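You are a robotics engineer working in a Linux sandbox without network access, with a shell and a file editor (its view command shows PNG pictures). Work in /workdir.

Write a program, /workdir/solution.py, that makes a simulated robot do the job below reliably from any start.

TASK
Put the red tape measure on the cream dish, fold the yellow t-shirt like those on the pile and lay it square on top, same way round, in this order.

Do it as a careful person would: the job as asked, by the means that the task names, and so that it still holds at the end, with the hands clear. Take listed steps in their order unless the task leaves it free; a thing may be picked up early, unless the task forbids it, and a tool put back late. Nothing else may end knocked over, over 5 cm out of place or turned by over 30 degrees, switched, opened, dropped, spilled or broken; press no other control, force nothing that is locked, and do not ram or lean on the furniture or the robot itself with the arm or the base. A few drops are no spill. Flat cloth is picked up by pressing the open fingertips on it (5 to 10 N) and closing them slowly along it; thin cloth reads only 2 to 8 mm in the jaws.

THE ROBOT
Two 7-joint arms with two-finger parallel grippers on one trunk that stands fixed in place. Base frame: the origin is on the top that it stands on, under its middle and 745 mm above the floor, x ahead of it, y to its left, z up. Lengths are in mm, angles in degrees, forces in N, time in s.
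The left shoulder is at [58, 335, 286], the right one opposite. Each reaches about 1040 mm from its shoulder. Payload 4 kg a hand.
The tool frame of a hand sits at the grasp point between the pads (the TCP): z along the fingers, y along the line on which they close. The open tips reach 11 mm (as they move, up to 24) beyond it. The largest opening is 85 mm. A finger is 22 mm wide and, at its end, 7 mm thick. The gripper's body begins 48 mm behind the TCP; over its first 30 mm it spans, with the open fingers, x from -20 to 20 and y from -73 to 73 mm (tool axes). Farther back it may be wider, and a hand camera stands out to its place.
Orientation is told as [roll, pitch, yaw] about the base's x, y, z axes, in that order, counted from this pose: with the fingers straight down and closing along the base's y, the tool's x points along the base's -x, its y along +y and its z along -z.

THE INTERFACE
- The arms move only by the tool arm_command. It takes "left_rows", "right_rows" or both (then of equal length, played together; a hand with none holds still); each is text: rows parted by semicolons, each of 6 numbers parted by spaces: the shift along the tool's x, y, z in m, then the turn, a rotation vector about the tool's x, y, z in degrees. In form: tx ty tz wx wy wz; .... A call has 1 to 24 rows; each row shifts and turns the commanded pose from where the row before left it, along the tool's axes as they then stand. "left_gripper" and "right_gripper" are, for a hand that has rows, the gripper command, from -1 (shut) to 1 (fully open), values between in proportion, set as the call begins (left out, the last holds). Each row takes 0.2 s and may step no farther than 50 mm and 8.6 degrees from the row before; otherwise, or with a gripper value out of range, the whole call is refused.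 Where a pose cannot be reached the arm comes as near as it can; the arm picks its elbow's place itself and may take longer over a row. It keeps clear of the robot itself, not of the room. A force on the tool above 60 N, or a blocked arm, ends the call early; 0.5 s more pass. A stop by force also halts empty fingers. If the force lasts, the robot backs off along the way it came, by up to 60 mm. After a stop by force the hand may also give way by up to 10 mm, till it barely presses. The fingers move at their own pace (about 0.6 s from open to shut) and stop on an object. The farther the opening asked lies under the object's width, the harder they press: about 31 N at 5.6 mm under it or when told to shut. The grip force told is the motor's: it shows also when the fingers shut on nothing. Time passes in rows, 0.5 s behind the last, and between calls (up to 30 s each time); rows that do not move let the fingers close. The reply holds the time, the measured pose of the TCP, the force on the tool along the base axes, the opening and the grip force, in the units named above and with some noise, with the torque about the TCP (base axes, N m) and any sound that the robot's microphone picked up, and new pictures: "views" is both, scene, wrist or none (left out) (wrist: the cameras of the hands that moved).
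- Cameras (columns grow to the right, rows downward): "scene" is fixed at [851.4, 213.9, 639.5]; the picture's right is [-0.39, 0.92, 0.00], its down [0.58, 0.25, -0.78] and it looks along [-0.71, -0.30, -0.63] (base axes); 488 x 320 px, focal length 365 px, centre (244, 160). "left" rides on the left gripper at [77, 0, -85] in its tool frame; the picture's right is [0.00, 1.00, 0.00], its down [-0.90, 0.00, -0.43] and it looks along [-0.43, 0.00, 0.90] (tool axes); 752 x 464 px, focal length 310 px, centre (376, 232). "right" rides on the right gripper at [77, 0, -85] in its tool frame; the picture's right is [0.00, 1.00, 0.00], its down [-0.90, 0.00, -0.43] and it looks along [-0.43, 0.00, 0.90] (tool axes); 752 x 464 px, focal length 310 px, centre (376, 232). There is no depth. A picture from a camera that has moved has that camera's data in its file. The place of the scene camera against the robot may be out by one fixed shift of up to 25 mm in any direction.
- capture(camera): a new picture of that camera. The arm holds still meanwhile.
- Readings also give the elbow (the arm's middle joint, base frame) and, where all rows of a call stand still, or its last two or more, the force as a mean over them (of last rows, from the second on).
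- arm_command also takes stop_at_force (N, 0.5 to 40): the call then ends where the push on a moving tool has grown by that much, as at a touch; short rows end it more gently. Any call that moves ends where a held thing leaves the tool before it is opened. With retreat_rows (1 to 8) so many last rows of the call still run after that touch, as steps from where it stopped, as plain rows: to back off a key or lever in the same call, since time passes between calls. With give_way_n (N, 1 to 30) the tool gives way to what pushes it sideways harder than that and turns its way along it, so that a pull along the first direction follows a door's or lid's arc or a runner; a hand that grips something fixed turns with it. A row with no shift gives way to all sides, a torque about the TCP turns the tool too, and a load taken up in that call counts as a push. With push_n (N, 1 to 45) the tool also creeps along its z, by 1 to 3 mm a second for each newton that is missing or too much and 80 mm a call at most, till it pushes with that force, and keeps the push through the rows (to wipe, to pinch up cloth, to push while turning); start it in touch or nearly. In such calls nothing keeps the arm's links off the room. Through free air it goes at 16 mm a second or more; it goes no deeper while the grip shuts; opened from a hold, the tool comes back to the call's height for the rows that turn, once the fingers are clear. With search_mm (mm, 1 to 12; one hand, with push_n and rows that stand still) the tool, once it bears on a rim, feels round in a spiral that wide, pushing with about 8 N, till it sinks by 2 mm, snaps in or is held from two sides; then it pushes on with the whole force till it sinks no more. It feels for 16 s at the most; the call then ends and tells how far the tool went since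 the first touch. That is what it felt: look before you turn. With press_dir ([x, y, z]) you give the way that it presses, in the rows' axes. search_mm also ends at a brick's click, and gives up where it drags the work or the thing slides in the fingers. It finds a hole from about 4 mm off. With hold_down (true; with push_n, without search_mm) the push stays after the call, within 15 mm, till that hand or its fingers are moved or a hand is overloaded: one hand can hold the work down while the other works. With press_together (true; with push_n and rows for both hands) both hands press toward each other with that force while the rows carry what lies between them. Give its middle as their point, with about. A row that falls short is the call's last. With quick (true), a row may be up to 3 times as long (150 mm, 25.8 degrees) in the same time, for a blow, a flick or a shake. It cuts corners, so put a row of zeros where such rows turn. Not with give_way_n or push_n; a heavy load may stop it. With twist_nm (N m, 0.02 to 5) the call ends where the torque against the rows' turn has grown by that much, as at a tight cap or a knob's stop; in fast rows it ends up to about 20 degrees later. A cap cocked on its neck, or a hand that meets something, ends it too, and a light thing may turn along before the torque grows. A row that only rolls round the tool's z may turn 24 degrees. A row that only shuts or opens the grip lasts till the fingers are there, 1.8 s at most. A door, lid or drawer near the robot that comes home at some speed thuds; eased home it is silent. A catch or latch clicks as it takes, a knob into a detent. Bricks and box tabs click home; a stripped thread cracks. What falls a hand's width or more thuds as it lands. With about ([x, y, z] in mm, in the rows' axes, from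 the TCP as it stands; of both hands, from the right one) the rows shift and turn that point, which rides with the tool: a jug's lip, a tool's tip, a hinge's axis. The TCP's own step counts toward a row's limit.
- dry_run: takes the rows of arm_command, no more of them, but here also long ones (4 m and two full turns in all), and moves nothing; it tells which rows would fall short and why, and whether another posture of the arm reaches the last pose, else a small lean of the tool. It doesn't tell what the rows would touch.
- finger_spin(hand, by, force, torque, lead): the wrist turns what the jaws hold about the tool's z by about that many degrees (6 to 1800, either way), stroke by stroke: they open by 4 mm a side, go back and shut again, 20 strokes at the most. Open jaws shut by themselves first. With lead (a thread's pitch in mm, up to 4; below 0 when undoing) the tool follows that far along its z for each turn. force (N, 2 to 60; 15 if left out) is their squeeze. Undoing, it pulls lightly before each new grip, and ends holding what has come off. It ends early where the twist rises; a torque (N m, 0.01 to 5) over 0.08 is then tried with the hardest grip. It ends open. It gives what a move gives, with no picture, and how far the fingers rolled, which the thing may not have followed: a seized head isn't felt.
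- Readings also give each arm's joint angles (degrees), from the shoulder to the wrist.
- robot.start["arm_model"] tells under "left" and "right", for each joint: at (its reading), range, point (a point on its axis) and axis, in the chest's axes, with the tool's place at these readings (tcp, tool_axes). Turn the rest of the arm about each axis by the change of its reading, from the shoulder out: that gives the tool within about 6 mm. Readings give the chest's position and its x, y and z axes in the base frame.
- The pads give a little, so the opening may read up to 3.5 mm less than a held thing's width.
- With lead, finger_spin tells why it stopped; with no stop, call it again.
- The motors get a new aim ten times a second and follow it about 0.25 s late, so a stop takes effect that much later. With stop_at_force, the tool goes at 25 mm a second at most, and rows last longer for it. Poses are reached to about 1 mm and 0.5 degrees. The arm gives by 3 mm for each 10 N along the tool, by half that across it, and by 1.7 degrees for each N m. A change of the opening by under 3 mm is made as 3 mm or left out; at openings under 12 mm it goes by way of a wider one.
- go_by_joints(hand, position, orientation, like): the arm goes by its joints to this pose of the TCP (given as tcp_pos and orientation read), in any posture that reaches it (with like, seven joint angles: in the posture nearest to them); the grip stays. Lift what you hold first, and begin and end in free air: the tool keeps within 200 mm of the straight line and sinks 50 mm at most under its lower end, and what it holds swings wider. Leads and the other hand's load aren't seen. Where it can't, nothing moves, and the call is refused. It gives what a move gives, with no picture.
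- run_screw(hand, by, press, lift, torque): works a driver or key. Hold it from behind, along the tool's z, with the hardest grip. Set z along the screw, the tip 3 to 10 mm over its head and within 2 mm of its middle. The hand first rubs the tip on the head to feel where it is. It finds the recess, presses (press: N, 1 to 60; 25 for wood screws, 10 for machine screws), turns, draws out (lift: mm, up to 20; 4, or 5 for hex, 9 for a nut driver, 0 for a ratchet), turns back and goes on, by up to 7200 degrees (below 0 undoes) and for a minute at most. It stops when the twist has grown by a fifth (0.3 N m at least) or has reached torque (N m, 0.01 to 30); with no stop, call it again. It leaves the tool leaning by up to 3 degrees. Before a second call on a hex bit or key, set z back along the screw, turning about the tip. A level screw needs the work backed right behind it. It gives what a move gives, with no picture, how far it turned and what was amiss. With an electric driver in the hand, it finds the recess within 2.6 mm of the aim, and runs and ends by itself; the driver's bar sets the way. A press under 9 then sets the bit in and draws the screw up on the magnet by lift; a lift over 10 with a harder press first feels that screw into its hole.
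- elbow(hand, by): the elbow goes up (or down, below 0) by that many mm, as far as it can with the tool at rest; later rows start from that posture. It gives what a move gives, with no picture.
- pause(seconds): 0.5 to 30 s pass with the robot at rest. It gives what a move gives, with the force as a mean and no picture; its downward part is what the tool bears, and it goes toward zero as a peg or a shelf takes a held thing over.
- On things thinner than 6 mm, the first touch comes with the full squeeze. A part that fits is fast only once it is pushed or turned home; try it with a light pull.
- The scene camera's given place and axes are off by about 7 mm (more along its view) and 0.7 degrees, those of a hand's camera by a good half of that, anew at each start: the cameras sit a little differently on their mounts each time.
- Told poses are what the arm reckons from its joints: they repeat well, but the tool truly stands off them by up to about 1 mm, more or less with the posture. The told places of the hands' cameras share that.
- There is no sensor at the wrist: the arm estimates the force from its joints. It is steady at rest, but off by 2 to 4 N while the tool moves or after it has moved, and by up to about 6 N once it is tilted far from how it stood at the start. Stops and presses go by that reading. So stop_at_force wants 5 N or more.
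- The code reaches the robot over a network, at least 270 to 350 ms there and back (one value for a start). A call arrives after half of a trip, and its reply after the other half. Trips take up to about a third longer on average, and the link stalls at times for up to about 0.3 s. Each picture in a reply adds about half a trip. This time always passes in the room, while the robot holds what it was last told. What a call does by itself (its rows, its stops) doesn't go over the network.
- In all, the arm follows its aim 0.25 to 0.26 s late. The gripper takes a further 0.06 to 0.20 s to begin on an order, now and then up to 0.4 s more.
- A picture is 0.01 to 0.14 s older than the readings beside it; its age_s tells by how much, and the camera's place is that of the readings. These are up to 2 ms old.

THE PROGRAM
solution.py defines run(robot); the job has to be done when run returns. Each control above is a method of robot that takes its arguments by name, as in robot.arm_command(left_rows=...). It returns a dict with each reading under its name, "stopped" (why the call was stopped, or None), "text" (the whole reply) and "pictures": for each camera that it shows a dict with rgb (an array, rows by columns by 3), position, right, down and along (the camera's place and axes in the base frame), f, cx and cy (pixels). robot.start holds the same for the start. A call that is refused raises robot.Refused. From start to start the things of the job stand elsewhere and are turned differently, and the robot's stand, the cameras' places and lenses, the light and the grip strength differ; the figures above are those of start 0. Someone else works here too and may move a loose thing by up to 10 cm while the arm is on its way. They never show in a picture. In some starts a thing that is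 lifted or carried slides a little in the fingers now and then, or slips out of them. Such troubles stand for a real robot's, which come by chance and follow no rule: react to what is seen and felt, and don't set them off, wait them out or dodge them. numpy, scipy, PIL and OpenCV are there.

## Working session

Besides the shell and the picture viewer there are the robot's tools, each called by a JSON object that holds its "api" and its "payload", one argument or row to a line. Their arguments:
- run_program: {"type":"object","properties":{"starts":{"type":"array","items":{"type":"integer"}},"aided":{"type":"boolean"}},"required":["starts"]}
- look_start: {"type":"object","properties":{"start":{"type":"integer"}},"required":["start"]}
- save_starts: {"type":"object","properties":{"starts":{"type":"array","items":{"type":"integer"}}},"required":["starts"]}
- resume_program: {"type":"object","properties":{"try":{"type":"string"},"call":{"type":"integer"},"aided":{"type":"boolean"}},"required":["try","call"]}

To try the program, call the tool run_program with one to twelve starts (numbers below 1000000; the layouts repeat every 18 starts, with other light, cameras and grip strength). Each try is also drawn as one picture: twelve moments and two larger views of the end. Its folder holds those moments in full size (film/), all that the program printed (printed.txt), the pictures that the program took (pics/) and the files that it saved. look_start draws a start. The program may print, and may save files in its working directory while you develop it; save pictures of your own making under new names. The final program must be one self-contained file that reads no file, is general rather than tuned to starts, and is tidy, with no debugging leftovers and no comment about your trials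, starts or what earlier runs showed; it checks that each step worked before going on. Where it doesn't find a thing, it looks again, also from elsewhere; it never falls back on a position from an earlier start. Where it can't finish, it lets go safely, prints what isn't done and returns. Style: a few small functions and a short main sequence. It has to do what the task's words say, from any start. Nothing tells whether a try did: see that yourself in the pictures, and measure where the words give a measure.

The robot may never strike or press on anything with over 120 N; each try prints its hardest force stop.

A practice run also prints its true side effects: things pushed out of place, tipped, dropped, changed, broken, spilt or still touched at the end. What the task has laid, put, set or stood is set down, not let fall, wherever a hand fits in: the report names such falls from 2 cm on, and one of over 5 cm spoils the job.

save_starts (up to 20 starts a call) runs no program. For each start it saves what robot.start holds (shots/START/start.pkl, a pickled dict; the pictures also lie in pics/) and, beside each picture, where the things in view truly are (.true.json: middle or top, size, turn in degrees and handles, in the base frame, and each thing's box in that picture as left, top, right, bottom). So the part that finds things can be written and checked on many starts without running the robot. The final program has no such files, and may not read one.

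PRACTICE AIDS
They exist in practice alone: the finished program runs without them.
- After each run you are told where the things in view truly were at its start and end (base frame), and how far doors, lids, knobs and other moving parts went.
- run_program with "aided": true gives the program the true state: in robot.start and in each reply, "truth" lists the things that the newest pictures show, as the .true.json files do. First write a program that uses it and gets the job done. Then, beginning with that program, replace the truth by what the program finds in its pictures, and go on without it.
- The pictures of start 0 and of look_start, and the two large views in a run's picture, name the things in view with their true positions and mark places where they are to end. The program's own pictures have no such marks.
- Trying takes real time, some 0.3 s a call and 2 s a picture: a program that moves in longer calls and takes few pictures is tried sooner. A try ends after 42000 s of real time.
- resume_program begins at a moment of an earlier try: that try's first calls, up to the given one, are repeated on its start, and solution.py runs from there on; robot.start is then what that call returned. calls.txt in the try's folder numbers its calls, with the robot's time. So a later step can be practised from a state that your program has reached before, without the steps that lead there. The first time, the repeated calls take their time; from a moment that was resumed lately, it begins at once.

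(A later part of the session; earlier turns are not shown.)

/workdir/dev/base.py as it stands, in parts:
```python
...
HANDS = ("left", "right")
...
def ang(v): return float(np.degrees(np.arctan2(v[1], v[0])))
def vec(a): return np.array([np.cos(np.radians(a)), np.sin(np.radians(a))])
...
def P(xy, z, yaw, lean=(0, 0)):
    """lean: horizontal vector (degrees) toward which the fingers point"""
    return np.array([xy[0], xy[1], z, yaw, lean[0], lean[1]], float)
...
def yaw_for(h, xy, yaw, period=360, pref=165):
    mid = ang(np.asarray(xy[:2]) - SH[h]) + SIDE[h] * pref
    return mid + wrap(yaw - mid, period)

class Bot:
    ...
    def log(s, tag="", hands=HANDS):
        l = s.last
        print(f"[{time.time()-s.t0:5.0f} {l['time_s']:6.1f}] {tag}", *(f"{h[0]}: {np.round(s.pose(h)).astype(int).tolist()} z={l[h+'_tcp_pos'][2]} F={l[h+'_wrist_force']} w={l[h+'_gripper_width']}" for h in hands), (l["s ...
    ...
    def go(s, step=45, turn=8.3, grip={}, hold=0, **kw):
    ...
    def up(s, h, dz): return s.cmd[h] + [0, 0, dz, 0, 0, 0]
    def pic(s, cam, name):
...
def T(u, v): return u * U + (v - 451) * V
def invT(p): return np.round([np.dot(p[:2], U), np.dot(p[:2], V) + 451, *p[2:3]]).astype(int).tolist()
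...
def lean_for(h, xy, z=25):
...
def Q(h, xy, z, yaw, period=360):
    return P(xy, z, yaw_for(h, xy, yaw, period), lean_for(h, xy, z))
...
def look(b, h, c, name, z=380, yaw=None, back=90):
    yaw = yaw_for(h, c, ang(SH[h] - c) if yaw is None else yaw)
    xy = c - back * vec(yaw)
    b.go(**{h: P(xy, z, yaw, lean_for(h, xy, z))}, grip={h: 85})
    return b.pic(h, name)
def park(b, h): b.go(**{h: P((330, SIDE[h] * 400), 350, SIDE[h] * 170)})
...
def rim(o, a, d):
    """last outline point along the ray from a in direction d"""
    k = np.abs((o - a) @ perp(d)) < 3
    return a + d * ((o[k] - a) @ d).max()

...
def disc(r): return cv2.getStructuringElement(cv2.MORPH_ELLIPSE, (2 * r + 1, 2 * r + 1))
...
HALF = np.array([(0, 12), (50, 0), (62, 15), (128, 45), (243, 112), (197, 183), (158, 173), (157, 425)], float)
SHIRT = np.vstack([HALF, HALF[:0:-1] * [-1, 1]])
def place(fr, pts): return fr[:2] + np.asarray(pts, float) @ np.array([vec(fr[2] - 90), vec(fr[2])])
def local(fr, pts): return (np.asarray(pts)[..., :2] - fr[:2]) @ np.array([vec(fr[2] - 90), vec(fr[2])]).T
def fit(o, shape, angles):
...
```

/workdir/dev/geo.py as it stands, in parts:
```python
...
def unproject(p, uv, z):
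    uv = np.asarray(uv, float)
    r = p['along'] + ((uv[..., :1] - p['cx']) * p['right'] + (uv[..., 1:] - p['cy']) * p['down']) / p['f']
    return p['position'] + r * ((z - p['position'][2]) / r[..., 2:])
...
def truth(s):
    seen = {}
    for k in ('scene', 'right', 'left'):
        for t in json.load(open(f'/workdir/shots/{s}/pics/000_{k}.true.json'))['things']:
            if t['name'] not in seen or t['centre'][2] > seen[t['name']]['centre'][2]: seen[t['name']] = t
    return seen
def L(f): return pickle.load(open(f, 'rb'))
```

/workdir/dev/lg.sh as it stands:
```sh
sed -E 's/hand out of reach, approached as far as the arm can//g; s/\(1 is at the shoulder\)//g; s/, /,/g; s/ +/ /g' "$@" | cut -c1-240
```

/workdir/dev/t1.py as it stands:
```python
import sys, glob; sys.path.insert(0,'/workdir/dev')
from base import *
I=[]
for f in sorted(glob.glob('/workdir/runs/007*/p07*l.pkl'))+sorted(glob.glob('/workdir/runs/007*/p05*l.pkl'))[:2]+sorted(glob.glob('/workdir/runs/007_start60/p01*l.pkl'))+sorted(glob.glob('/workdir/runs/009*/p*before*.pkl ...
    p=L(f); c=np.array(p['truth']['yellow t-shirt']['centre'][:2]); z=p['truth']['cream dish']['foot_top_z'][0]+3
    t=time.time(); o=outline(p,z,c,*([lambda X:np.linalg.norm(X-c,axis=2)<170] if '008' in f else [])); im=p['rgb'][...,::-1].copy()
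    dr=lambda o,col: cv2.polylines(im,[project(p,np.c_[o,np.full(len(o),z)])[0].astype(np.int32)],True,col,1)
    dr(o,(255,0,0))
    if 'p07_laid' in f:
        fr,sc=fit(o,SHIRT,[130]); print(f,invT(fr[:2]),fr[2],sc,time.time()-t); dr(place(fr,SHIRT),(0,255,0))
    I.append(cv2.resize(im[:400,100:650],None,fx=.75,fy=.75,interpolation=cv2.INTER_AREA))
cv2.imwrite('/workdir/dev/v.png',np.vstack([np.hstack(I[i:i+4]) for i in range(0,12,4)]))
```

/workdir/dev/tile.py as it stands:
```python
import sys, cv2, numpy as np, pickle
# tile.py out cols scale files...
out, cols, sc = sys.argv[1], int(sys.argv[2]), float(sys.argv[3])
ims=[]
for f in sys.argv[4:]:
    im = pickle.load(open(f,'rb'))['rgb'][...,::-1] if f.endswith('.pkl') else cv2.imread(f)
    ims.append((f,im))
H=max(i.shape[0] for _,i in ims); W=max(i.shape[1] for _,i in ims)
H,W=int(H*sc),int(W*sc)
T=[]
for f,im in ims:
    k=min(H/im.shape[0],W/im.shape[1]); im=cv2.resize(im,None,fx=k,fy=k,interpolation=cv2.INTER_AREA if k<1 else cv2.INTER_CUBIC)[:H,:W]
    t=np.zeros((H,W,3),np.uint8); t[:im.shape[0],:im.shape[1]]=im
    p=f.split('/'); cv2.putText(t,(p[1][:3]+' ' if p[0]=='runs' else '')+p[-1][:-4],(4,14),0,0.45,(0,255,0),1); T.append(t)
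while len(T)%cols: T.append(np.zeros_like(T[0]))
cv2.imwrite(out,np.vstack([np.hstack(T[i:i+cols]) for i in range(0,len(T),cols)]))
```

View /workdir/dev/v.png

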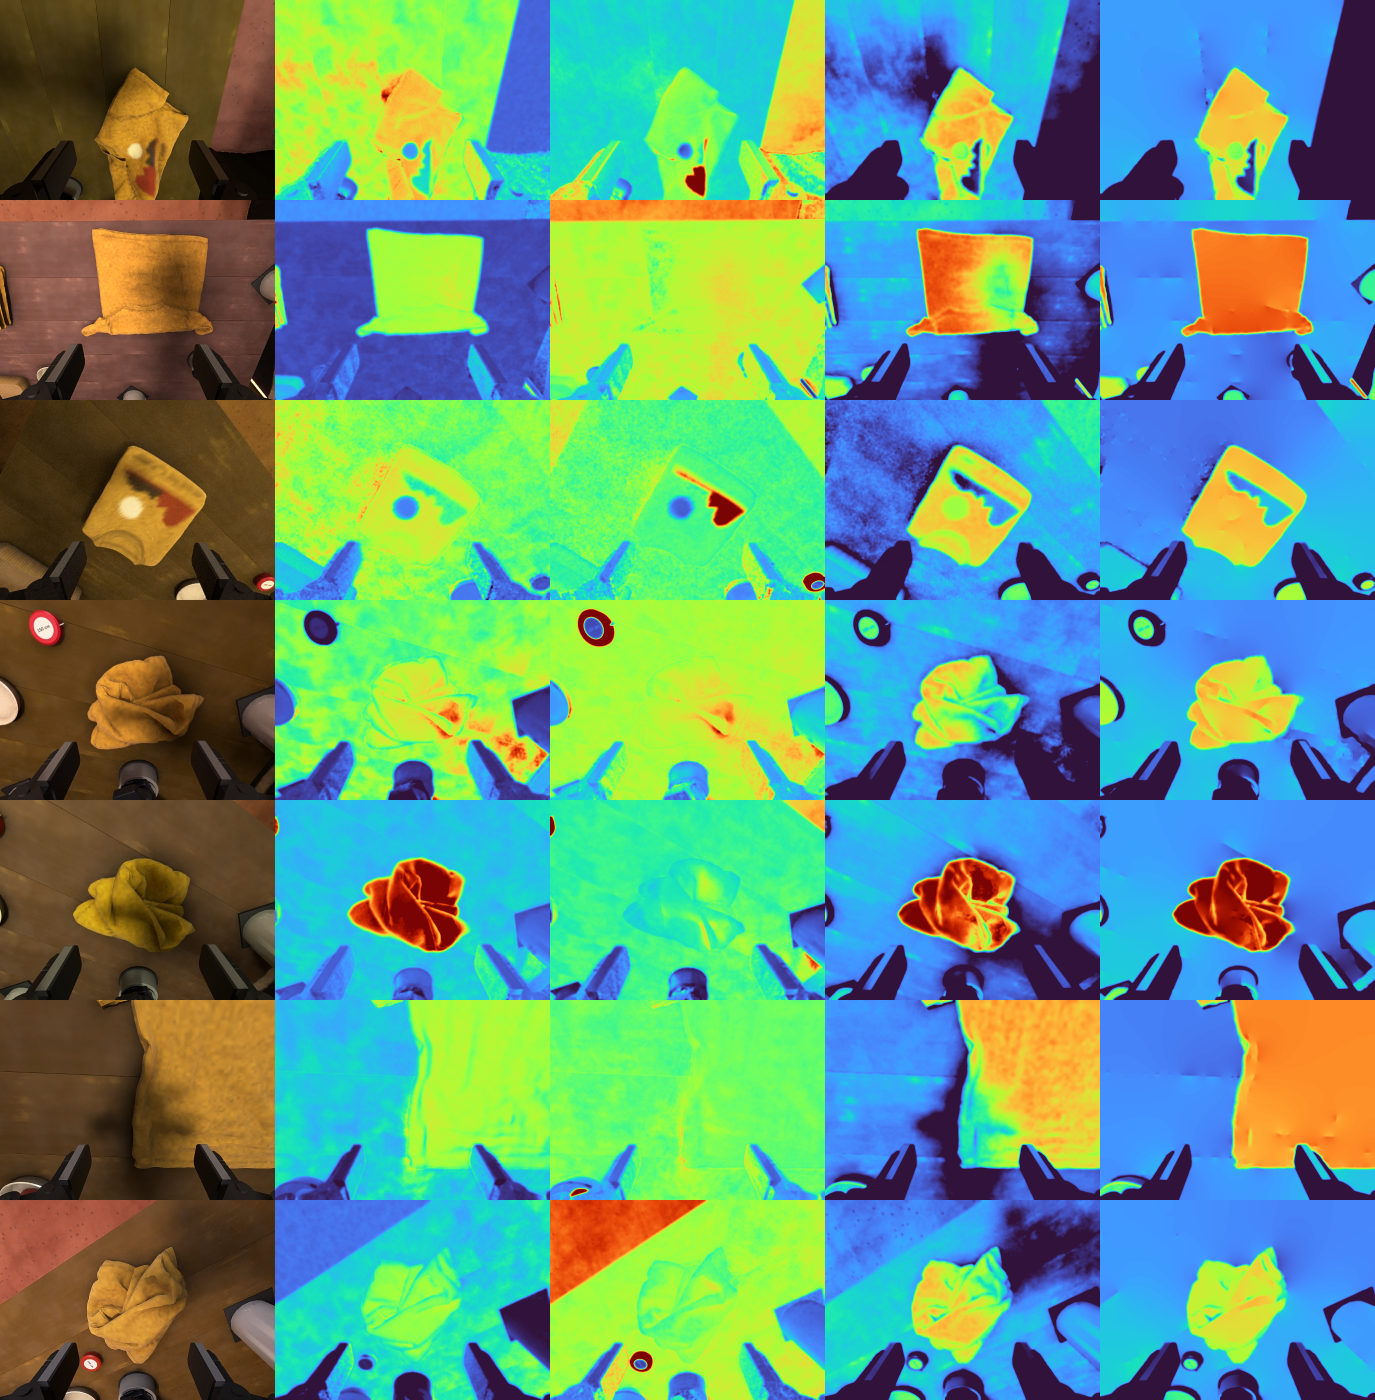

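```bash
cd /workdir
cat >> dev/base.py <<'EOF'
from scipy.fft import dctn, idctn
def unshaded(f):
    gx, gy = np.diff(f, axis=1, append=f[:, -1:]), np.diff(f, axis=0, append=f[-1:])
    k = cv2.dilate((np.hypot(gx, gy) > .06).astype(np.uint8), disc(1))
    div = np.diff(gx * k, axis=1, prepend=0) + np.diff(gy * k, axis=0, prepend=0); h, w = f.shape
    den = 2 * np.cos(np.pi * np.arange(h) / h)[:, None] + 2 * np.cos(np.pi * np.arange(w) / w) - 4; den[0, 0] = 1
    return idctn(dctn(div) / den)
def outline(p, z, near, on_table=lambda X: X @ V + 451 > 0):
    l = np.log(cv2.GaussianBlur(p['rgb'].astype(np.float32), (0, 0), 1.3) + 3)
    sat = l[..., 1] - l[..., 2]; a = unshaded(l[..., 1] + sat)
    X = unproject(p, np.dstack(np.meshgrid(np.arange(a.shape[1]), np.arange(a.shape[0]))) + .5, z)[..., :2]
    ok = on_table(X); dist = np.linalg.norm(X - near[:2], axis=2)
    m = ok & (a > np.percentile(a[:280][(ok & (dist < 450))[:280]], 25) + .55)
    for i in range(2):
        m = cv2.morphologyEx(m.astype(np.uint8), cv2.MORPH_OPEN, disc(2))
        cs = [(c, unproject(p, c[:, 0] + .5, z)[:, :2].astype(np.float32)) for c in cv2.findContours(m, cv2.RETR_EXTERNAL, cv2.CHAIN_APPROX_NONE)[0]]
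        c, o = max((c for c in cs if cv2.contourArea(c[1]) > 8000), key=lambda c: cv2.pointPolygonTest(c[1], tuple(map(float, near[:2])), True))
        m = cv2.drawContours(np.zeros_like(m), [c], 0, 1, -1); d = cv2.distanceTransform(1 - m, cv2.DIST_L2, 3)
        m = ok & (a > (np.median(a[d == 0]) + np.median(a[ok & (d > 6) & (d < 25)])) / 2) & (sat > .6 * np.median(sat[d == 0]))
    return o.astype(float)
EOF
python3 dev/t1.py
cat > solution.py <<'EOF'
import sys; sys.path.insert(0, '/workdir/dev')
from base import *
def nip(b, tz, pts, w=28, push=6, top=0):
    q = {h: Q(h, a[0], tz + 27 + top, a[1] + 90, 180) if len(a) < 3 else Q(h, a[0], tz + 27 + top, a[2]) for h, a in pts.items()}
    b.go(**{h: [v + [0, 0, 90, 0, 0, 0], v] for h, v in q.items()}, grip={h: w for h in q})
    b.go(**{h: b.cmd[h] for h in q}, hold=2, push_n=push)
    b.go(grip={h: 0 for h in q}, hold=3, push_n=push)
def run(robot):
    sys.stdout = open("log.txt", "a", buffering=1); b = Bot(robot); tz = -3
    b.truth.update(L('/workdir/runs/007_start78/p07_laid_l.pkl')['truth'])
    C = T(240, 220)
    o = outline(b.pic('left', 'flat'), tz + 3, C); fr, _ = fit(o, SHIRT, [130])
    bite, w, X = 16, 28, 90
    for sg in (1, -1):
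        ex = sg * vec(fr[2] - 90)
        e = {'left': rim(o, place(fr, (0, 385)), ex), 'right': rim(o, place(fr, (0, 118)), ex)}
        nip(b, tz, {h: (e[h] + (w / 2 - bite) * ex, ang(ex), fr[2] + (180 if h == 'left' else 0)) for h in HANDS}, w)
        b.pic('scene', 'nip')
        path = {}
        for h in HANDS:
            r = abs(local(fr, e[h])[0]) - bite - X; c = b.cmd[h][:2] - r * ex - 4 * ex
            pts = [(c + r * np.cos(t) * ex + 12 * ex * t / np.pi, tz + 27 + .6 * r * np.sin(t) + 12 * min(1, t)) for t in np.linspace(0, np.pi, 13)[1:]]
            path[h] = [P(xy, z, b.cmd[h][3], lean_for(h, xy, z)) for xy, z in pts]
        b.go(**path)
        b.pic('scene', 'over')
        b.go(grip={h: 25 for h in HANDS}, hold=1)
        b.go(**{h: [b.cmd[h] + [*(-15 * ex), 8, 0, 0, 0], b.cmd[h] + [*(-25 * ex), 100, 0, 0, 0]] for h in HANDS})
        park(b, 'right'); o = outline(look(b, 'left', C, 'fold', yaw=130), tz + 3, C)
        if sg == 1:
            fr, sc = fit(o, np.vstack([[(0, 12), (50, 0), (62, 15), (90, 28), (90, 425)], HALF[:0:-1] * [-1, 1]]), [fr[2]]); print(invT(fr[:2]), fr[2], sc)
EOF
```

```text
/workdir/runs/007_start24/p07_laid_l.pkl [224, -9] 127.76966694246718 0.8596491228070176 0.08339071273803711
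/workdir/runs/007_start42/p07_laid_l.pkl [217, 7] 126.37079954221296 0.8917431192660551 0.05921602249145508
/workdir/runs/007_start6/p07_laid_l.pkl [-37, -144] 112.8965952449974 0.13427561837455831 0.05956530570983887
/workdir/runs/007_start78/p07_laid_l.pkl [241, 16] 132.80581528322085 0.9697508896797153 0.06014704704284668
/workdir/runs/007_start96/p07_laid_l.pkl [243, 2] 128.5321840801055 0.6702508960573477 0.05942797660827637
```

{"api": "resume_program", "payload": {
  "try": "007_start78",
  "call": 50,
  "aided": true
}}

```text
start 78: the program ran to its end; ended at 197 s after 24 calls; force stops 1, the hardest at 83 N; side effects: none; picture: runs/010_start78/film.png
truly, at the start (base frame, mm): red tape measure middle [431.0, 170.0, 7.0], turned -95.0 degrees; cream dish middle [391.0, 440.0, 8.0], turned 99.0 degrees; yellow t-shirt middle [258.0, -141.0, 22.0], its own corners (two of the hem, then the upper outer ends) [[256.0, -123.0, -2.0], [221.0, -179.0, -2.0], [199.0, -215.0, 2.0], [293.0, -49.0, -2.0]], the middle of its top edge [156.0, -195.0, -2.0], 24% lying open; shallow palm tray middle [528.0, 661.0, 19.0], turned 37.0 degrees
truly, at the end (base frame, mm): red tape measure middle [390.0, 440.0, 12.0], turned -96.0 degrees; cream dish middle [391.0, 440.0, 8.0], turned 99.0 degrees; yellow t-shirt middle [312.0, -43.0, 2.0], its own corners (two of the hem, then the upper outer ends) [[71.0, 22.0, 14.0], [223.0, 162.0, 14.0], [370.0, -124.0, 19.0], [226.0, -269.0, 6.0]], the middle of its top edge [465.0, -168.0, -2.0], 76% lying open
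```

```bash
cd /workdir && bash dev/lg.sh runs/010_start78/log.txt | cut -c1-260 | head -40; python3 dev/tile.py dev/v.png 3 0.72 runs/010_start78/p0[2-9]*.pkl
```

```text
 pic 1 flat [[69,19,13],[290,221,16],[568,55,6],[227,-265,7],[463,-175,-2]] 0.96 17.0
[ 16 148.9] go l: [313,206,24,313,0,0] z=24.4 F=[-1.4,2.1,0.8] w=27.5 r: [560,74,25,-227,0,0] z=24.6 F=[-0.1,-1.0,2.5] w=28.4 
[ 31 150.4] go l: [314,207,23,313,0,0] z=23.1 F=[-2.4,2.3,6.5] w=28.1 r: [561,74,23,-227,0,0] z=23.1 F=[0.3,-1.5,4.3] w=28.9 
[ 54 152.5] go l: [314,208,23,313,0,0] z=23.4 F=[-2.7,1.6,4.4] w=1.9 r: [561,74,23,-227,0,0] z=23.4 F=[-0.2,-1.5,6.1] w=2.4 
 pic 2 nip [[70,24,14],[295,223,9],[580,59,5],[229,-264,7],[466,-167,-2]] 0.97 15.0
[ 108 156.3] go l: [253,151,35,313,0,0] z=34.6 F=[-1.3,0.3,-0.8] w=1.9 r: [364,-108,33,-227,0,0] z=33.2 F=[-1.8,-0.2,2.0] w=1.9 
 pic 3 over [[71,22,14],[231,166,15],[382,-123,16],[229,-264,7],[466,-168,-2]] 0.76 25.0
[ 159 159.3] go l: [253,151,35,313,0,0] z=34.9 F=[-1.4,0.2,-1.1] w=24.8 r: [364,-108,33,-227,0,0] z=32.6 F=[-1.3,-0.7,1.4] w=25.1 
[ 184 160.9] go l: [234,134,135,313,0,0] z=134.9 F=[-1.0,3.3,0.4] w=24.8 r: [347,-125,133,-227,0,0] z=133.2 F=[1.0,1.1,1.3] w=25.1 
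[ 186 163.5] go r: [329,-400,347,-170,0,0] z=346.8 F=[1.0,0.3,0.6] w=25.1 
[ 190 169.1] go l: [388,-93,378,130,0,0] z=378.3 F=[-1.7,4.3,1.1] w=85.3 
 pic 4 fold [[71,22,14],[223,162,14],[371,-124,19],[229,-264,7],[466,-168,-2]] 0.76 26.0
[250,20] 132.7231827429321 0.8617234468937875
[ 207 175.7] go l: [86,4,61,-48,0,0] z=61.0 F=[0.3,0.4,-0.4] w=28.4 r: [208,-247,26,-227,-14,-9] z=26.0 F=[-0.7,0.0,4.5] w=28.4 stopped in row 24 (right hand): the force on the tool passed its limit at 83 N (the readin left : row 24 (row 24
[ 230 177.1] go l: [86,3,54,-48,0,0] z=54.0 F=[-1.6,3.8,0.6] w=28.4 r: [208,-246,26,-227,-14,-9] z=25.6 F=[0.0,-0.1,5.5] w=28.9 
[ 264 179.8] go l: [86,4,45,-48,0,0] z=44.7 F=[-0.1,1.1,1.5] w=0.0 r: [208,-247,23,-227,-14,-9] z=23.1 F=[0.2,1.5,6.4] w=0.0 
 pic 5 nip [[71,22,14],[223,162,14],[370,-124,19],[225,-270,4],[465,-168,-2]] 0.76 26.0
[ 297 183.6] go l: [165,78,36,-48,0,0] z=36.5 F=[0.5,2.7,1.1] w=0.0 r: [408,-62,33,-227,0,0] z=33.2 F=[-0.1,0.9,-0.7] w=0.0 
 pic 6 over [[71,22,14],[223,162,14],[370,-124,19],[226,-269,6],[465,-168,-2]] 0.76 26.0
[ 308 185.8] go l: [166,77,36,-48,0,0] z=36.4 F=[0.9,2.4,0.0] w=24.8 r: [408,-62,33,-227,0,0] z=33.1 F=[0.2,0.9,-0.2] w=24.8 
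[ 312 187.5] go l: [184,94,136,-48,0,0] z=135.6 F=[-0.2,3.9,-0.1] w=24.8 r: [427,-46,134,-227,0,0] z=134.0 F=[1.0,1.1,1.1] w=24.8 
[ 315 191.1] go r: [332,-401,348,-170,0,0] z=348.1 F=[-0.1,-0.6,1.4] w=24.8 
[ 319 196.4] go l: [390,-92,380,130,0,0] z=380.2 F=[1.0,1.3,2.9] w=85.3 
 pic 7 fold [[71,22,14],[223,162,14],[370,-124,19],[226,-269,6],[465,-168,-2]] 0.76 26.0
```

View /workdir/dev/v.png

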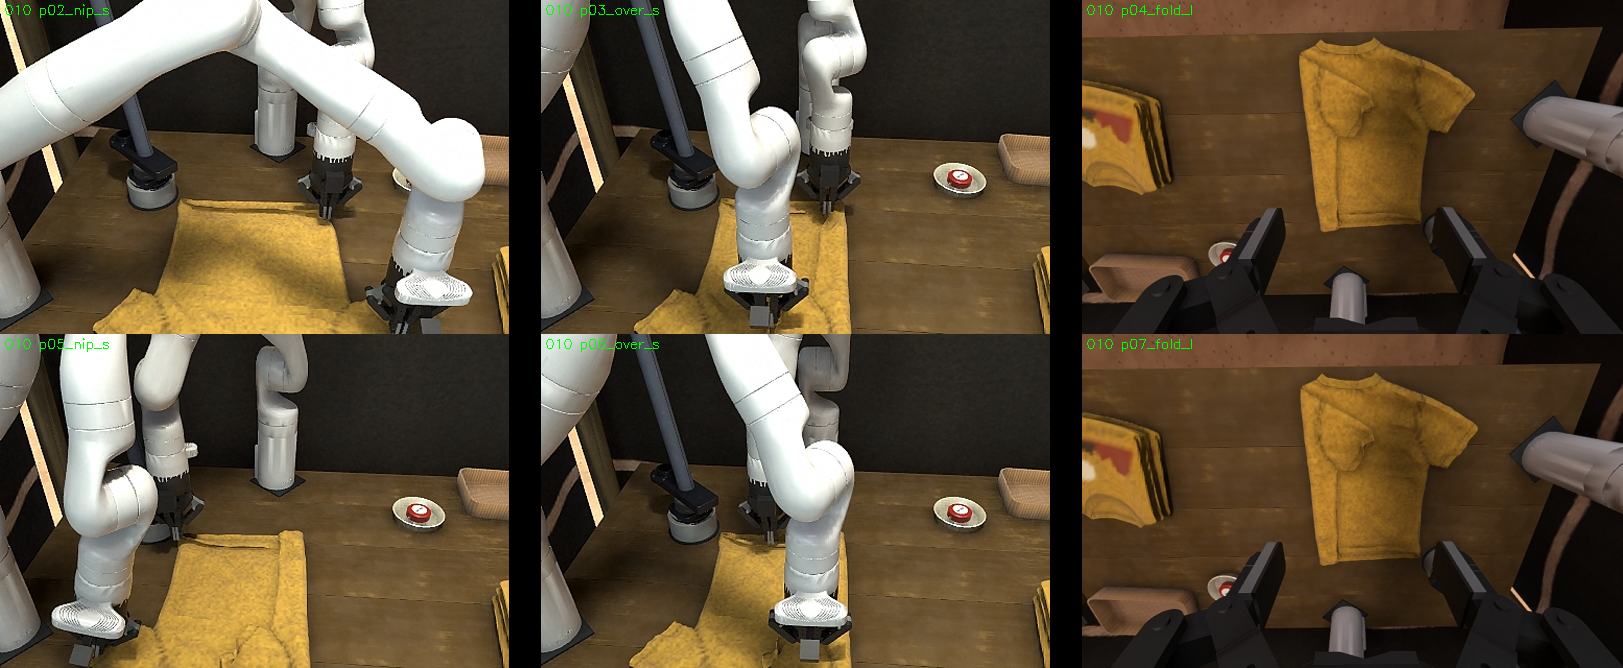

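```bash
cd /workdir
grep -n capture runs/010_start78/calls.txt | tail -7; grep "row 24" runs/010_start78/log.txt | cut -c180-900
cat >> dev/base.py <<'EOF'
def nip(b, tz, pts, w=28, push=6, top=0):
    q = {h: Q(h, a[0], tz + 31 + top, a[1] + 90, 180) if len(a) < 3 else Q(h, a[0], tz + 31 + top, a[2]) for h, a in pts.items()}
    b.go(**{h: [v + [0, 0, dz, 0, 0, 0] for dz in (90, 25, 8, 0)] for h, v in q.items()}, grip={h: w for h in q})
    b.go(**{h: b.cmd[h] for h in q}, hold=3, push_n=push)
    b.go(grip={h: 0 for h in q}, hold=3, push_n=push)
def fold_over(b, tz, ex, rs, top=12, short=12, high=.6):
    path = {}
    for h, r in rs.items():
        c = b.cmd[h][:2] - r * ex - 4 * ex
        pts = [(c + r * np.cos(t) * ex + short * ex * t / np.pi, tz + 27 + high * r * np.sin(t) + top * min(1, t)) for t in np.linspace(0, np.pi, 13)[1:]]
        path[h] = [P(xy, z, b.cmd[h][3], lean_for(h, xy, z)) for xy, z in pts]
    b.go(**path)
def leave(b, hands, d):
    b.go(grip={h: 25 for h in hands}, hold=1)
    b.go(**{h: [b.cmd[h] + [*(15 * d), 8, 0, 0, 0], b.cmd[h] + [*(25 * d), 100, 0, 0, 0]] for h in hands})
SIDE_IN = np.array([(0, 12), (50, 0), (62, 15), (90, 28), (90, 425)], float)
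ONE = np.vstack([SIDE_IN, HALF[:0:-1] * [-1, 1]]); STRIP = np.vstack([SIDE_IN, SIDE_IN[:0:-1] * [-1, 1]])
EOF
cat > solution.py <<'EOF'
import sys; sys.path.insert(0, '/workdir/dev')
from base import *
def run(robot):
    sys.stdout = open("log.txt", "a", buffering=1); b = Bot(robot); tz = -3
    b.truth.update(L('/workdir/runs/007_start78/p07_laid_l.pkl')['truth'])
    C = T(240, 220)
    def see(shape):
        park(b, 'right'); o = outline(look(b, 'left', C, 'fold', yaw=130), tz + 3, C)
        fr, sc = fit(o, shape, [130]); print(invT(fr[:2]), fr[2], sc); return o, fr
    o = outline(b.pic('left', 'fold'), tz + 3, C); fr, _ = fit(o, ONE, [130])
    bite, w, X = 16, 28, 90
    ex = vec(fr[2] - 90)
    e = {'left': rim(o, place(fr, (0, 340)), ex), 'right': rim(o, place(fr, (0, 100)), ex)}
    nip(b, tz, {h: (e[h] + (w / 2 - bite) * ex, ang(ex), fr[2] + (180 if h == 'left' else 0)) for h in HANDS}, w)
    b.go(**{h: [b.up(h, 6), b.cmd[h] + [*(100 * U + 20 * V), 6, 0, 0, 0]] for h in HANDS}, step=25)
    leave(b, HANDS, ex); C = T(340, 230)
    o, fr = see(ONE); ex = -vec(fr[2] - 90)
    e = {'left': rim(o, place(fr, (0, 385)), ex), 'right': rim(o, place(fr, (0, 135)), ex)}
    nip(b, tz, {h: (e[h] + (w / 2 - bite) * ex, ang(ex), fr[2] + (180 if h == 'left' else 0)) for h in HANDS}, w)
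    fold_over(b, tz, ex, {h: abs(local(fr, e[h])[0]) - bite - X for h in HANDS}, top=15)
    leave(b, HANDS, -ex)
    o, fr = see(STRIP); ex = -vec(fr[2])
    e = rim(o, place(fr, (0, 100)), ex)
    nip(b, tz, {'right': (e - 6 * ex, ang(ex))}, 32)
    fold_over(b, tz, ex, {'right': 216 - 12 - 22}, top=25, short=15, high=.75)
    b.pic('scene', 'over')
    leave(b, ['right'], -ex); C = T(330, 330)
    see(STRIP)
EOF
```

```text
51:51 137.2 s capture
56:56 152.9 s capture
58:58 156.7 s capture
63:63 169.5 s capture
67:67 180.1 s capture
69:69 184.0 s capture
74:74 196.8 s capture
 force on the tool passed its limit at 83 N (the readin left hand out of reach, approached as far as the arm can: row 24 (row 24: the arm would meet the robot's body; short by 39.0 mm and 0.0 degrees)
```

{"api": "resume_program", "payload": {
  "try": "010_start78",
  "call": 62,
  "aided": true
}}

```text
start 78: the program ran to its end; ended at 244 s after 31 calls; force stops 0; side effects: none; picture: runs/011_start78/film.png
truly, at the start (base frame, mm): red tape measure middle [431.0, 170.0, 7.0], turned -95.0 degrees; cream dish middle [391.0, 440.0, 8.0], turned 99.0 degrees; yellow t-shirt middle [258.0, -141.0, 22.0], its own corners (two of the hem, then the upper outer ends) [[256.0, -123.0, -2.0], [221.0, -179.0, -2.0], [199.0, -215.0, 2.0], [293.0, -49.0, -2.0]], the middle of its top edge [156.0, -195.0, -2.0], 24% lying open; shallow palm tray middle [528.0, 661.0, 19.0], turned 37.0 degrees
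truly, at the end (base frame, mm): red tape measure middle [390.0, 440.0, 12.0], turned -96.0 degrees; cream dish middle [391.0, 440.0, 8.0], turned 99.0 degrees; yellow t-shirt middle [389.0, 55.0, 5.0], its own corners (two of the hem, then the upper outer ends) [[180.0, 159.0, 8.0], [279.0, 238.0, 14.0], [432.0, -39.0, 13.0], [455.0, 1.0, 23.0]], the middle of its top edge [529.0, -84.0, -2.0], 58% lying open
```

```bash
cd /workdir; bash dev/lg.sh runs/011_start78/log.txt | sed -E 's/ z=[0-9.-]+//g' | cut -c1-170 | head -40; python3 dev/ov.py 011 'p*_l.pkl' 1.2 '(-20,480,-10,480)'
```

```text
 pic 1 fold [[71,22,14],[223,162,14],[371,-124,19],[229,-264,7],[466,-168,-2]] 0.76 26.0
[ 12 176.6] go l: [307,145,29,-47,0,0] F=[-0.3,3.0,0.8] w=28.4 r: [466,-34,28,-227,0,0] F=[-0.7,0.3,2.1] w=28.1 
[ 38 178.3] go l: [307,145,25,-47,0,0] F=[-0.1,1.2,1.4] w=28.4 r: [466,-34,24,-227,0,0] F=[-0.3,-0.6,4.1] w=28.4 
[ 81 180.6] go l: [307,145,25,-47,0,0] F=[-1.9,1.2,6.2] w=3.2 r: [467,-34,25,-227,0,0] F=[-0.8,-0.9,5.7] w=3.5 
[ 117 182.6] go l: [370,225,29,-47,0,0] F=[-2.1,3.0,-1.2] w=3.2 r: [531,45,29,-227,0,0] F=[0.2,0.9,2.2] w=3.5 
[ 141 184.3] go l: [370,225,29,-47,0,0] F=[-1.9,2.9,-1.0] w=25.1 r: [530,45,29,-227,0,0] F=[0.2,1.0,1.5] w=24.8 
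[ 156 186.1] go l: [389,242,129,-47,0,0] F=[-2.0,0.2,1.3] w=25.1 r: [548,62,129,-227,0,0] F=[-1.6,-0.5,1.5] w=24.8 
[ 159 190.3] go r: [330,-400,347,-170,0,0] F=[1.3,0.0,0.6] w=24.8 
[ 164 195.6] go l: [461,-18,377,130,0,0] F=[-1.5,0.6,0.7] w=85.3 
 pic 2 fold [[137,104,14],[291,244,14],[437,-40,14],[299,-182,7],[534,-84,-2]] 0.77 26.0
[356,40] 133.49374370711703 0.7808764940239044
[ 186 204.1] go l: [155,83,26,-46,0,0] F=[-1.7,2.2,3.0] w=27.5 r: [278,-146,26,-226,0,0] F=[0.2,-0.6,2.3] w=27.5 
[ 204 205.8] go l: [155,83,24,-46,0,0] F=[-0.6,1.0,2.8] w=27.5 r: [277,-146,23,-226,0,0] F=[-1.2,-1.8,2.4] w=27.5 
[ 235 208.4] go l: [155,83,23,-46,0,0] F=[0.1,2.6,5.8] w=0.0 r: [278,-146,23,-226,0,0] F=[-1.1,0.0,5.2] w=1.6 
[ 264 211.7] go l: [231,157,38,-46,0,0] F=[-1.7,4.1,-1.4] w=0.0 r: [453,20,38,-226,0,0] F=[-0.4,-0.8,-1.1] w=1.6 
[ 277 213.2] go l: [231,157,37,-46,0,0] F=[-1.1,3.7,-0.3] w=24.8 r: [453,20,37,-226,0,0] F=[-0.4,-0.9,-0.7] w=24.8 
[ 288 214.9] go l: [249,174,138,-46,0,0] F=[0.3,2.8,1.7] w=24.8 r: [471,37,137,-226,0,0] F=[-0.1,0.3,0.1] w=24.8 
[ 291 218.9] go r: [330,-400,349,-170,0,0] F=[0.0,1.7,1.4] w=24.8 
[ 296 224.2] go l: [460,-20,378,130,0,0] F=[0.5,3.4,-0.5] w=85.3 
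 pic 3 fold [[180,159,8],[279,238,14],[432,-39,13],[455,1,23],[529,-84,-2]] 0.58 40.0
[352,43] 132.80557762076472 0.6090909090909091
[ 302 230.2] go r: [487,-133,157,-143,0,0] F=[0.3,0.7,1.0] w=31.6 right : row 9 (row 9: the arm would meet the other arm; short by 33.0 mm and 2.0 degrees)
[ 303 231.9] go r: [487,-133,150,-143,0,0] F=[1.0,0.1,-0.6] w=31.6 
[ 305 233.9] go r: [488,-133,140,-143,0,0] F=[-0.6,1.6,0.0] w=0.0 
[ 307 235.6] go r: [464,-108,115,-143,0,0] F=[0.2,0.1,0.9] w=0.0 right : row 4 (row 4: the arm would meet the other arm; short by 33.0 mm and 0.0 degrees)
 pic 4 over [[180,159,8],[279,238,14],[432,-39,13],[455,1,23],[529,-84,-2]] 0.58 40.0
[ 309 237.8] go r: [465,-108,114,-143,0,0] F=[-0.1,0.1,1.0] w=24.8 
[ 310 238.9] go r: [464,-108,114,-143,0,0] F=[0.0,0.0,1.0] w=24.8 right : row 1 (row 1: the arm would meet the other arm; short by 17.0 mm and 0.0 degrees)
[ 312 241.7] go r: [330,-399,351,-170,0,0] F=[0.1,-0.1,0.5] w=24.8 
[ 313 243.1] go l: [388,51,380,130,0,0] F=[-1.0,1.2,0.3] w=85.3 
 pic 5 fold [[180,159,8],[279,238,14],[432,-39,13],[455,1,23],[529,-84,-2]] 0.58 40.0
[353,47] 133.08474485417494 0.5456674473067916
```

View /workdir/dev/v.png

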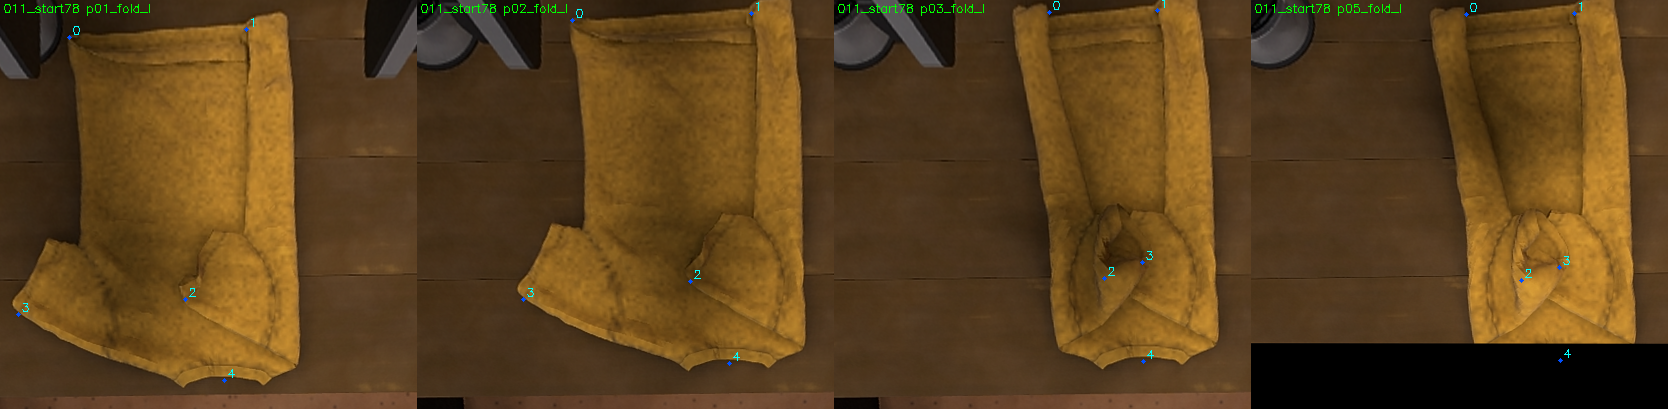

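```bash
cd /workdir && grep capture runs/011_start78/calls.txt | tail -5 | tr '\n' ';'
cat > solution.py <<'EOF'
import sys; sys.path.insert(0, '/workdir/dev')
from base import *
def run(robot):
    sys.stdout = open("log.txt", "a", buffering=1); b = Bot(robot); tz = -3
    b.truth.update(L('/workdir/runs/007_start78/p07_laid_l.pkl')['truth'])
    C = T(340, 230)
    def see(shape):
        park(b, 'right'); o = outline(look(b, 'left', C, 'fold', yaw=130), tz + 3, C)
        fr, sc = fit(o, shape, [130]); print(invT(fr[:2]), fr[2], sc); return o, fr
    o = outline(b.pic('left', 'fold'), tz + 3, C); fr, _ = fit(o, ONE, [130])
    bite, w, X = 23, 32, 86
    ex = -vec(fr[2] - 90)
    e = {'left': rim(o, place(fr, (0, 365)), ex), 'right': o[np.argmax(o @ ex)] + 4 * vec(fr[2])}
    nip(b, tz, {h: (e[h] + (w / 2 - bite) * ex, ang(ex), fr[2] + (180 if h == 'left' else 0)) for h in HANDS}, w)
    fold_over(b, tz, ex, {h: abs(local(fr, e[h])[0]) - bite - X for h in HANDS}, top=12, short=4)
    leave(b, HANDS, -ex)
    o, fr = see(STRIP); ex = -vec(fr[2])
    e = rim(o, place(fr, (0, 100)), ex); park(b, 'left')
    nip(b, tz, {'right': (e - 25 * ex, ang(ex))}, 64)
    b.pic('right', 'nip')
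    fold_over(b, tz, ex, {'right': 216 - 12 - 45}, top=25, short=15, high=.75)
    b.pic('scene', 'over')
    leave(b, ['right'], -ex); C = T(330, 300)
    see(STRIP)
EOF
```

```text
63 169.4 s capture;73 196.0 s capture;83 224.6 s capture;88 236.0 s capture;93 243.5 s capture;
```

{"api": "resume_program", "payload": {
  "try": "011_start78",
  "call": 73,
  "aided": true
}}

```text
start 78: the program ran to its end; ended at 254 s after 23 calls; force stops 0; side effects: none; picture: runs/012_start78/film.png
truly, at the start (base frame, mm): red tape measure middle [431.0, 170.0, 7.0], turned -95.0 degrees; cream dish middle [391.0, 440.0, 8.0], turned 99.0 degrees; yellow t-shirt middle [258.0, -141.0, 22.0], its own corners (two of the hem, then the upper outer ends) [[256.0, -123.0, -2.0], [221.0, -179.0, -2.0], [199.0, -215.0, 2.0], [293.0, -49.0, -2.0]], the middle of its top edge [156.0, -195.0, -2.0], 24% lying open; shallow palm tray middle [528.0, 661.0, 19.0], turned 37.0 degrees
truly, at the end (base frame, mm): red tape measure middle [390.0, 440.0, 12.0], turned -96.0 degrees; cream dish middle [391.0, 440.0, 8.0], turned 99.0 degrees; yellow t-shirt middle [332.0, 124.0, 12.0], its own corners (two of the hem, then the upper outer ends) [[228.0, 171.0, 17.0], [299.0, 227.0, 17.0], [297.0, 123.0, 2.0], [333.0, 119.0, 2.0]], the middle of its top edge [301.0, 177.0, 11.0], 29% lying open
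```

```bash
cd /workdir; cat > dev/sl.sh <<'EOF'
# short log: only pinches, troubles and own prints
grep -E "w=[0-9]\.[0-9]|reach|stopped|^[^[ ]|^\[[0-9-]+, " "$@" | sed -E 's/ z=[0-9.-]+ F=\[[^]]*\]//g; s/hand out of reach, approached as far as the arm can//g; s/, /,/g; s/ +/ /g' | cut -c1-190
EOF
bash dev/sl.sh runs/012_start78/log.txt; python3 dev/tile.py dev/v.png 2 1 runs/012_start78/p0[2-9]*.pkl
```

```text
[ 48 208.1] go l: [175,73,23,-46,0,0] w=1.9 r: [282,-171,24,-227,0,0] w=1.6 
[ 82 211.3] go l: [248,143,35,-46,0,0] w=1.9 r: [486,23,35,-227,0,0] w=1.6 
[354,43] 132.37865527860546 0.6023255813953489
[ 181 237.8] go r: [510,-60,24,-137,0,0] w=2.7 
[ 223 241.7] go r: [303,167,44,-137,0,0] w=2.4 
[362,137] 135.26359054638334 0.328719723183391
```

View /workdir/dev/v.png

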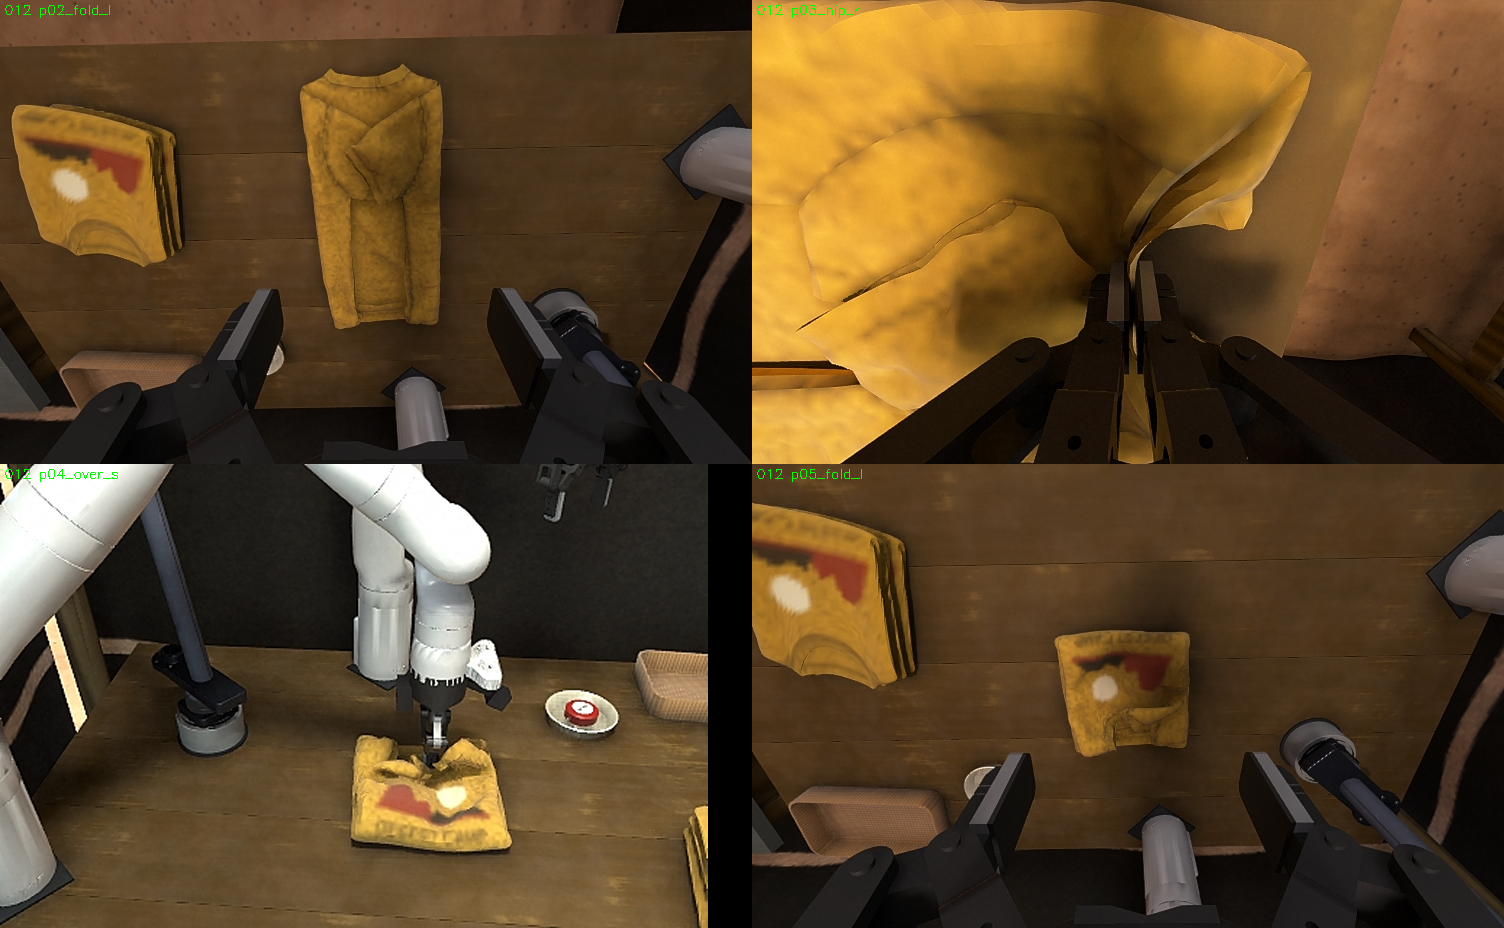

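```bash
cd /workdir && grep capture runs/012_start78/calls.txt | tail -5 | tr '\n' ';'
cat >> dev/base.py <<'EOF'
_H = np.array([(0, 12), (50, 0), (62, 15), (90, 28), (90, 216)], float); FOLDED = np.vstack([_H, _H[:0:-1] * [-1, 1]])
EOF
cat > solution.py <<'EOF'
import sys; sys.path.insert(0, '/workdir/dev')
from base import *
def run(robot):
    sys.stdout = open("log.txt", "a", buffering=1); b = Bot(robot); tz = -3
    b.truth.update(L('/workdir/runs/007_start78/p07_laid_l.pkl')['truth'])
    C = T(340, 230)
    o = outline(b.pic('left', 'fold'), tz + 3, C); fr, _ = fit(o, STRIP, [130])
    ex = vec(fr[2]); e = rim(o, place(fr, (0, 300)), ex); length = local(fr, e)[1]; print('length', length)
    bite, w = 32, 42
    nip(b, tz, {'left': (e + (w / 2 - bite) * ex, ang(ex))}, w)
    fold_over(b, tz, ex, {'left': length - bite - 212}, top=20, short=8, high=.75)
    b.pic('scene', 'over')
    leave(b, ['left'], -ex); C = place(fr, (0, 110))
    pc = np.array([732., 282]); pf, sc = fit(outline(look(b, 'left', pc, 'pile', z=260, yaw=160, back=-40), tz + 50, pc), FOLDED, [-25]); print('pile', pf, sc)
    o = outline(look(b, 'left', C, 'half', z=260, yaw=130, back=0), tz + 10, C)
    e = rim(o, C, ex); length = local(fr, e)[1]; print('length', length)
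    bite, w = 30, 42
    nip(b, tz, {'left': (e + (w / 2 - bite) * ex, ang(ex), ang(ex) + 90)}, w)
    r = length - bite; yaw = b.cmd['left'][3]; top = tz + 59 + 27
    b.go(left=[P(b.cmd['left'][:2] - ex * r * .7 * (1 - np.cos(t)), tz + 27 + (r + 20) * np.sin(t), yaw) for t in np.linspace(0, np.pi / 2, 10)[1:]])
    b.pic('scene', 'hang')
    yaw = yaw_for('left', pc, yaw + pf[2] - ang(-ex))
    b.go(left=[b.up('left', 80), P(place(pf, (0, -25)), top + r + 30, yaw)], step=30)
    b.pic('left', 'hang')
    path = [(place(pf, (0, -25 + (216 - bite + 25) * np.sin(t))), top + 5 + r * np.cos(t) ** 1.3) for t in np.linspace(0, np.pi / 2 - 1e-6, 16)]
    b.go(left=[P(xy, z, yaw, lean_for('left', xy, z)) for xy, z in path])
    b.pic('left', 'laid')
    leave(b, ['left'], vec(pf[2]))
    look(b, 'left', pc, 'pile', z=260, yaw=160, back=-40)
    look(b, 'left', pc, 'pile', z=160, yaw=90, back=200)
EOF
```

```text
74 196.6 s capture;84 225.2 s capture;89 238.2 s capture;91 242.0 s capture;96 253.6 s capture;
```

{"api": "resume_program", "payload": {
  "try": "012_start78",
  "call": 84,
  "aided": true
}}

```text
start 78: the program ran to its end; ended at 281 s after 27 calls; force stops 0; side effects: none; picture: runs/013_start78/film.png
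truly, at the start (base frame, mm): red tape measure middle [431.0, 170.0, 7.0], turned -95.0 degrees; cream dish middle [391.0, 440.0, 8.0], turned 99.0 degrees; yellow t-shirt middle [258.0, -141.0, 22.0], its own corners (two of the hem, then the upper outer ends) [[256.0, -123.0, -2.0], [221.0, -179.0, -2.0], [199.0, -215.0, 2.0], [293.0, -49.0, -2.0]], the middle of its top edge [156.0, -195.0, -2.0], 24% lying open; shallow palm tray middle [528.0, 661.0, 19.0], turned 37.0 degrees
truly, at the end (base frame, mm): red tape measure middle [390.0, 440.0, 12.0], turned -96.0 degrees; cream dish middle [391.0, 440.0, 8.0], turned 99.0 degrees; yellow t-shirt middle [696.0, 310.0, 69.0], its own corners (two of the hem, then the upper outer ends) [[709.0, 285.0, 112.0], [812.0, 299.0, 57.0], [630.0, 260.0, 35.0], [709.0, 428.0, 34.0]], the middle of its top edge [585.0, 278.0, -2.0], 30% lying open; folded yellow t-shirt middle [731.0, 283.0, 43.0]; folded yellow t-shirt middle [729.0, 289.0, 24.0]; folded yellow t-shirt middle [727.0, 280.0, 6.0]
```

```bash
cd /workdir; bash dev/sl.sh runs/013_start78/log.txt; python3 dev/tile.py dev/v.png 3 .72 runs/013_start78/p0[2-9]*.pkl
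```

```text
length 425.4519961090693
[ 45 233.8] go l: [252,221,23,223,-5,3] w=0.0 
[ 58 238.2] go l: [495,-43,42,222,0,0] w=0.0 
pile [639.66685473 357.34365119 -41.13239055] 0.5551020408163265
length 434.2713587817526
[ 101 256.6] go l: [245,228,24,223,-7,4] w=0.8 
[ 132 261.1] go l: [438,19,445,223,0,0] w=0.8 
[ 146 263.2] go l: [437,20,487,223,0,0] w=0.8 left : row 2 (row 2: joint 6 at its end (1 is at the shoulder); short by 12.0 mm and 0.0 degrees)
[ 204 269.4] go l: [781,234,89,229,6,-1] w=0.3 
[ 265 274.1] go l: [797,219,168,229,6,-1] w=24.3 left : row 4 (row 4: joint 4 at its end (1 is at the shoulder); short by 21.0 mm and 0.0 degrees)
```

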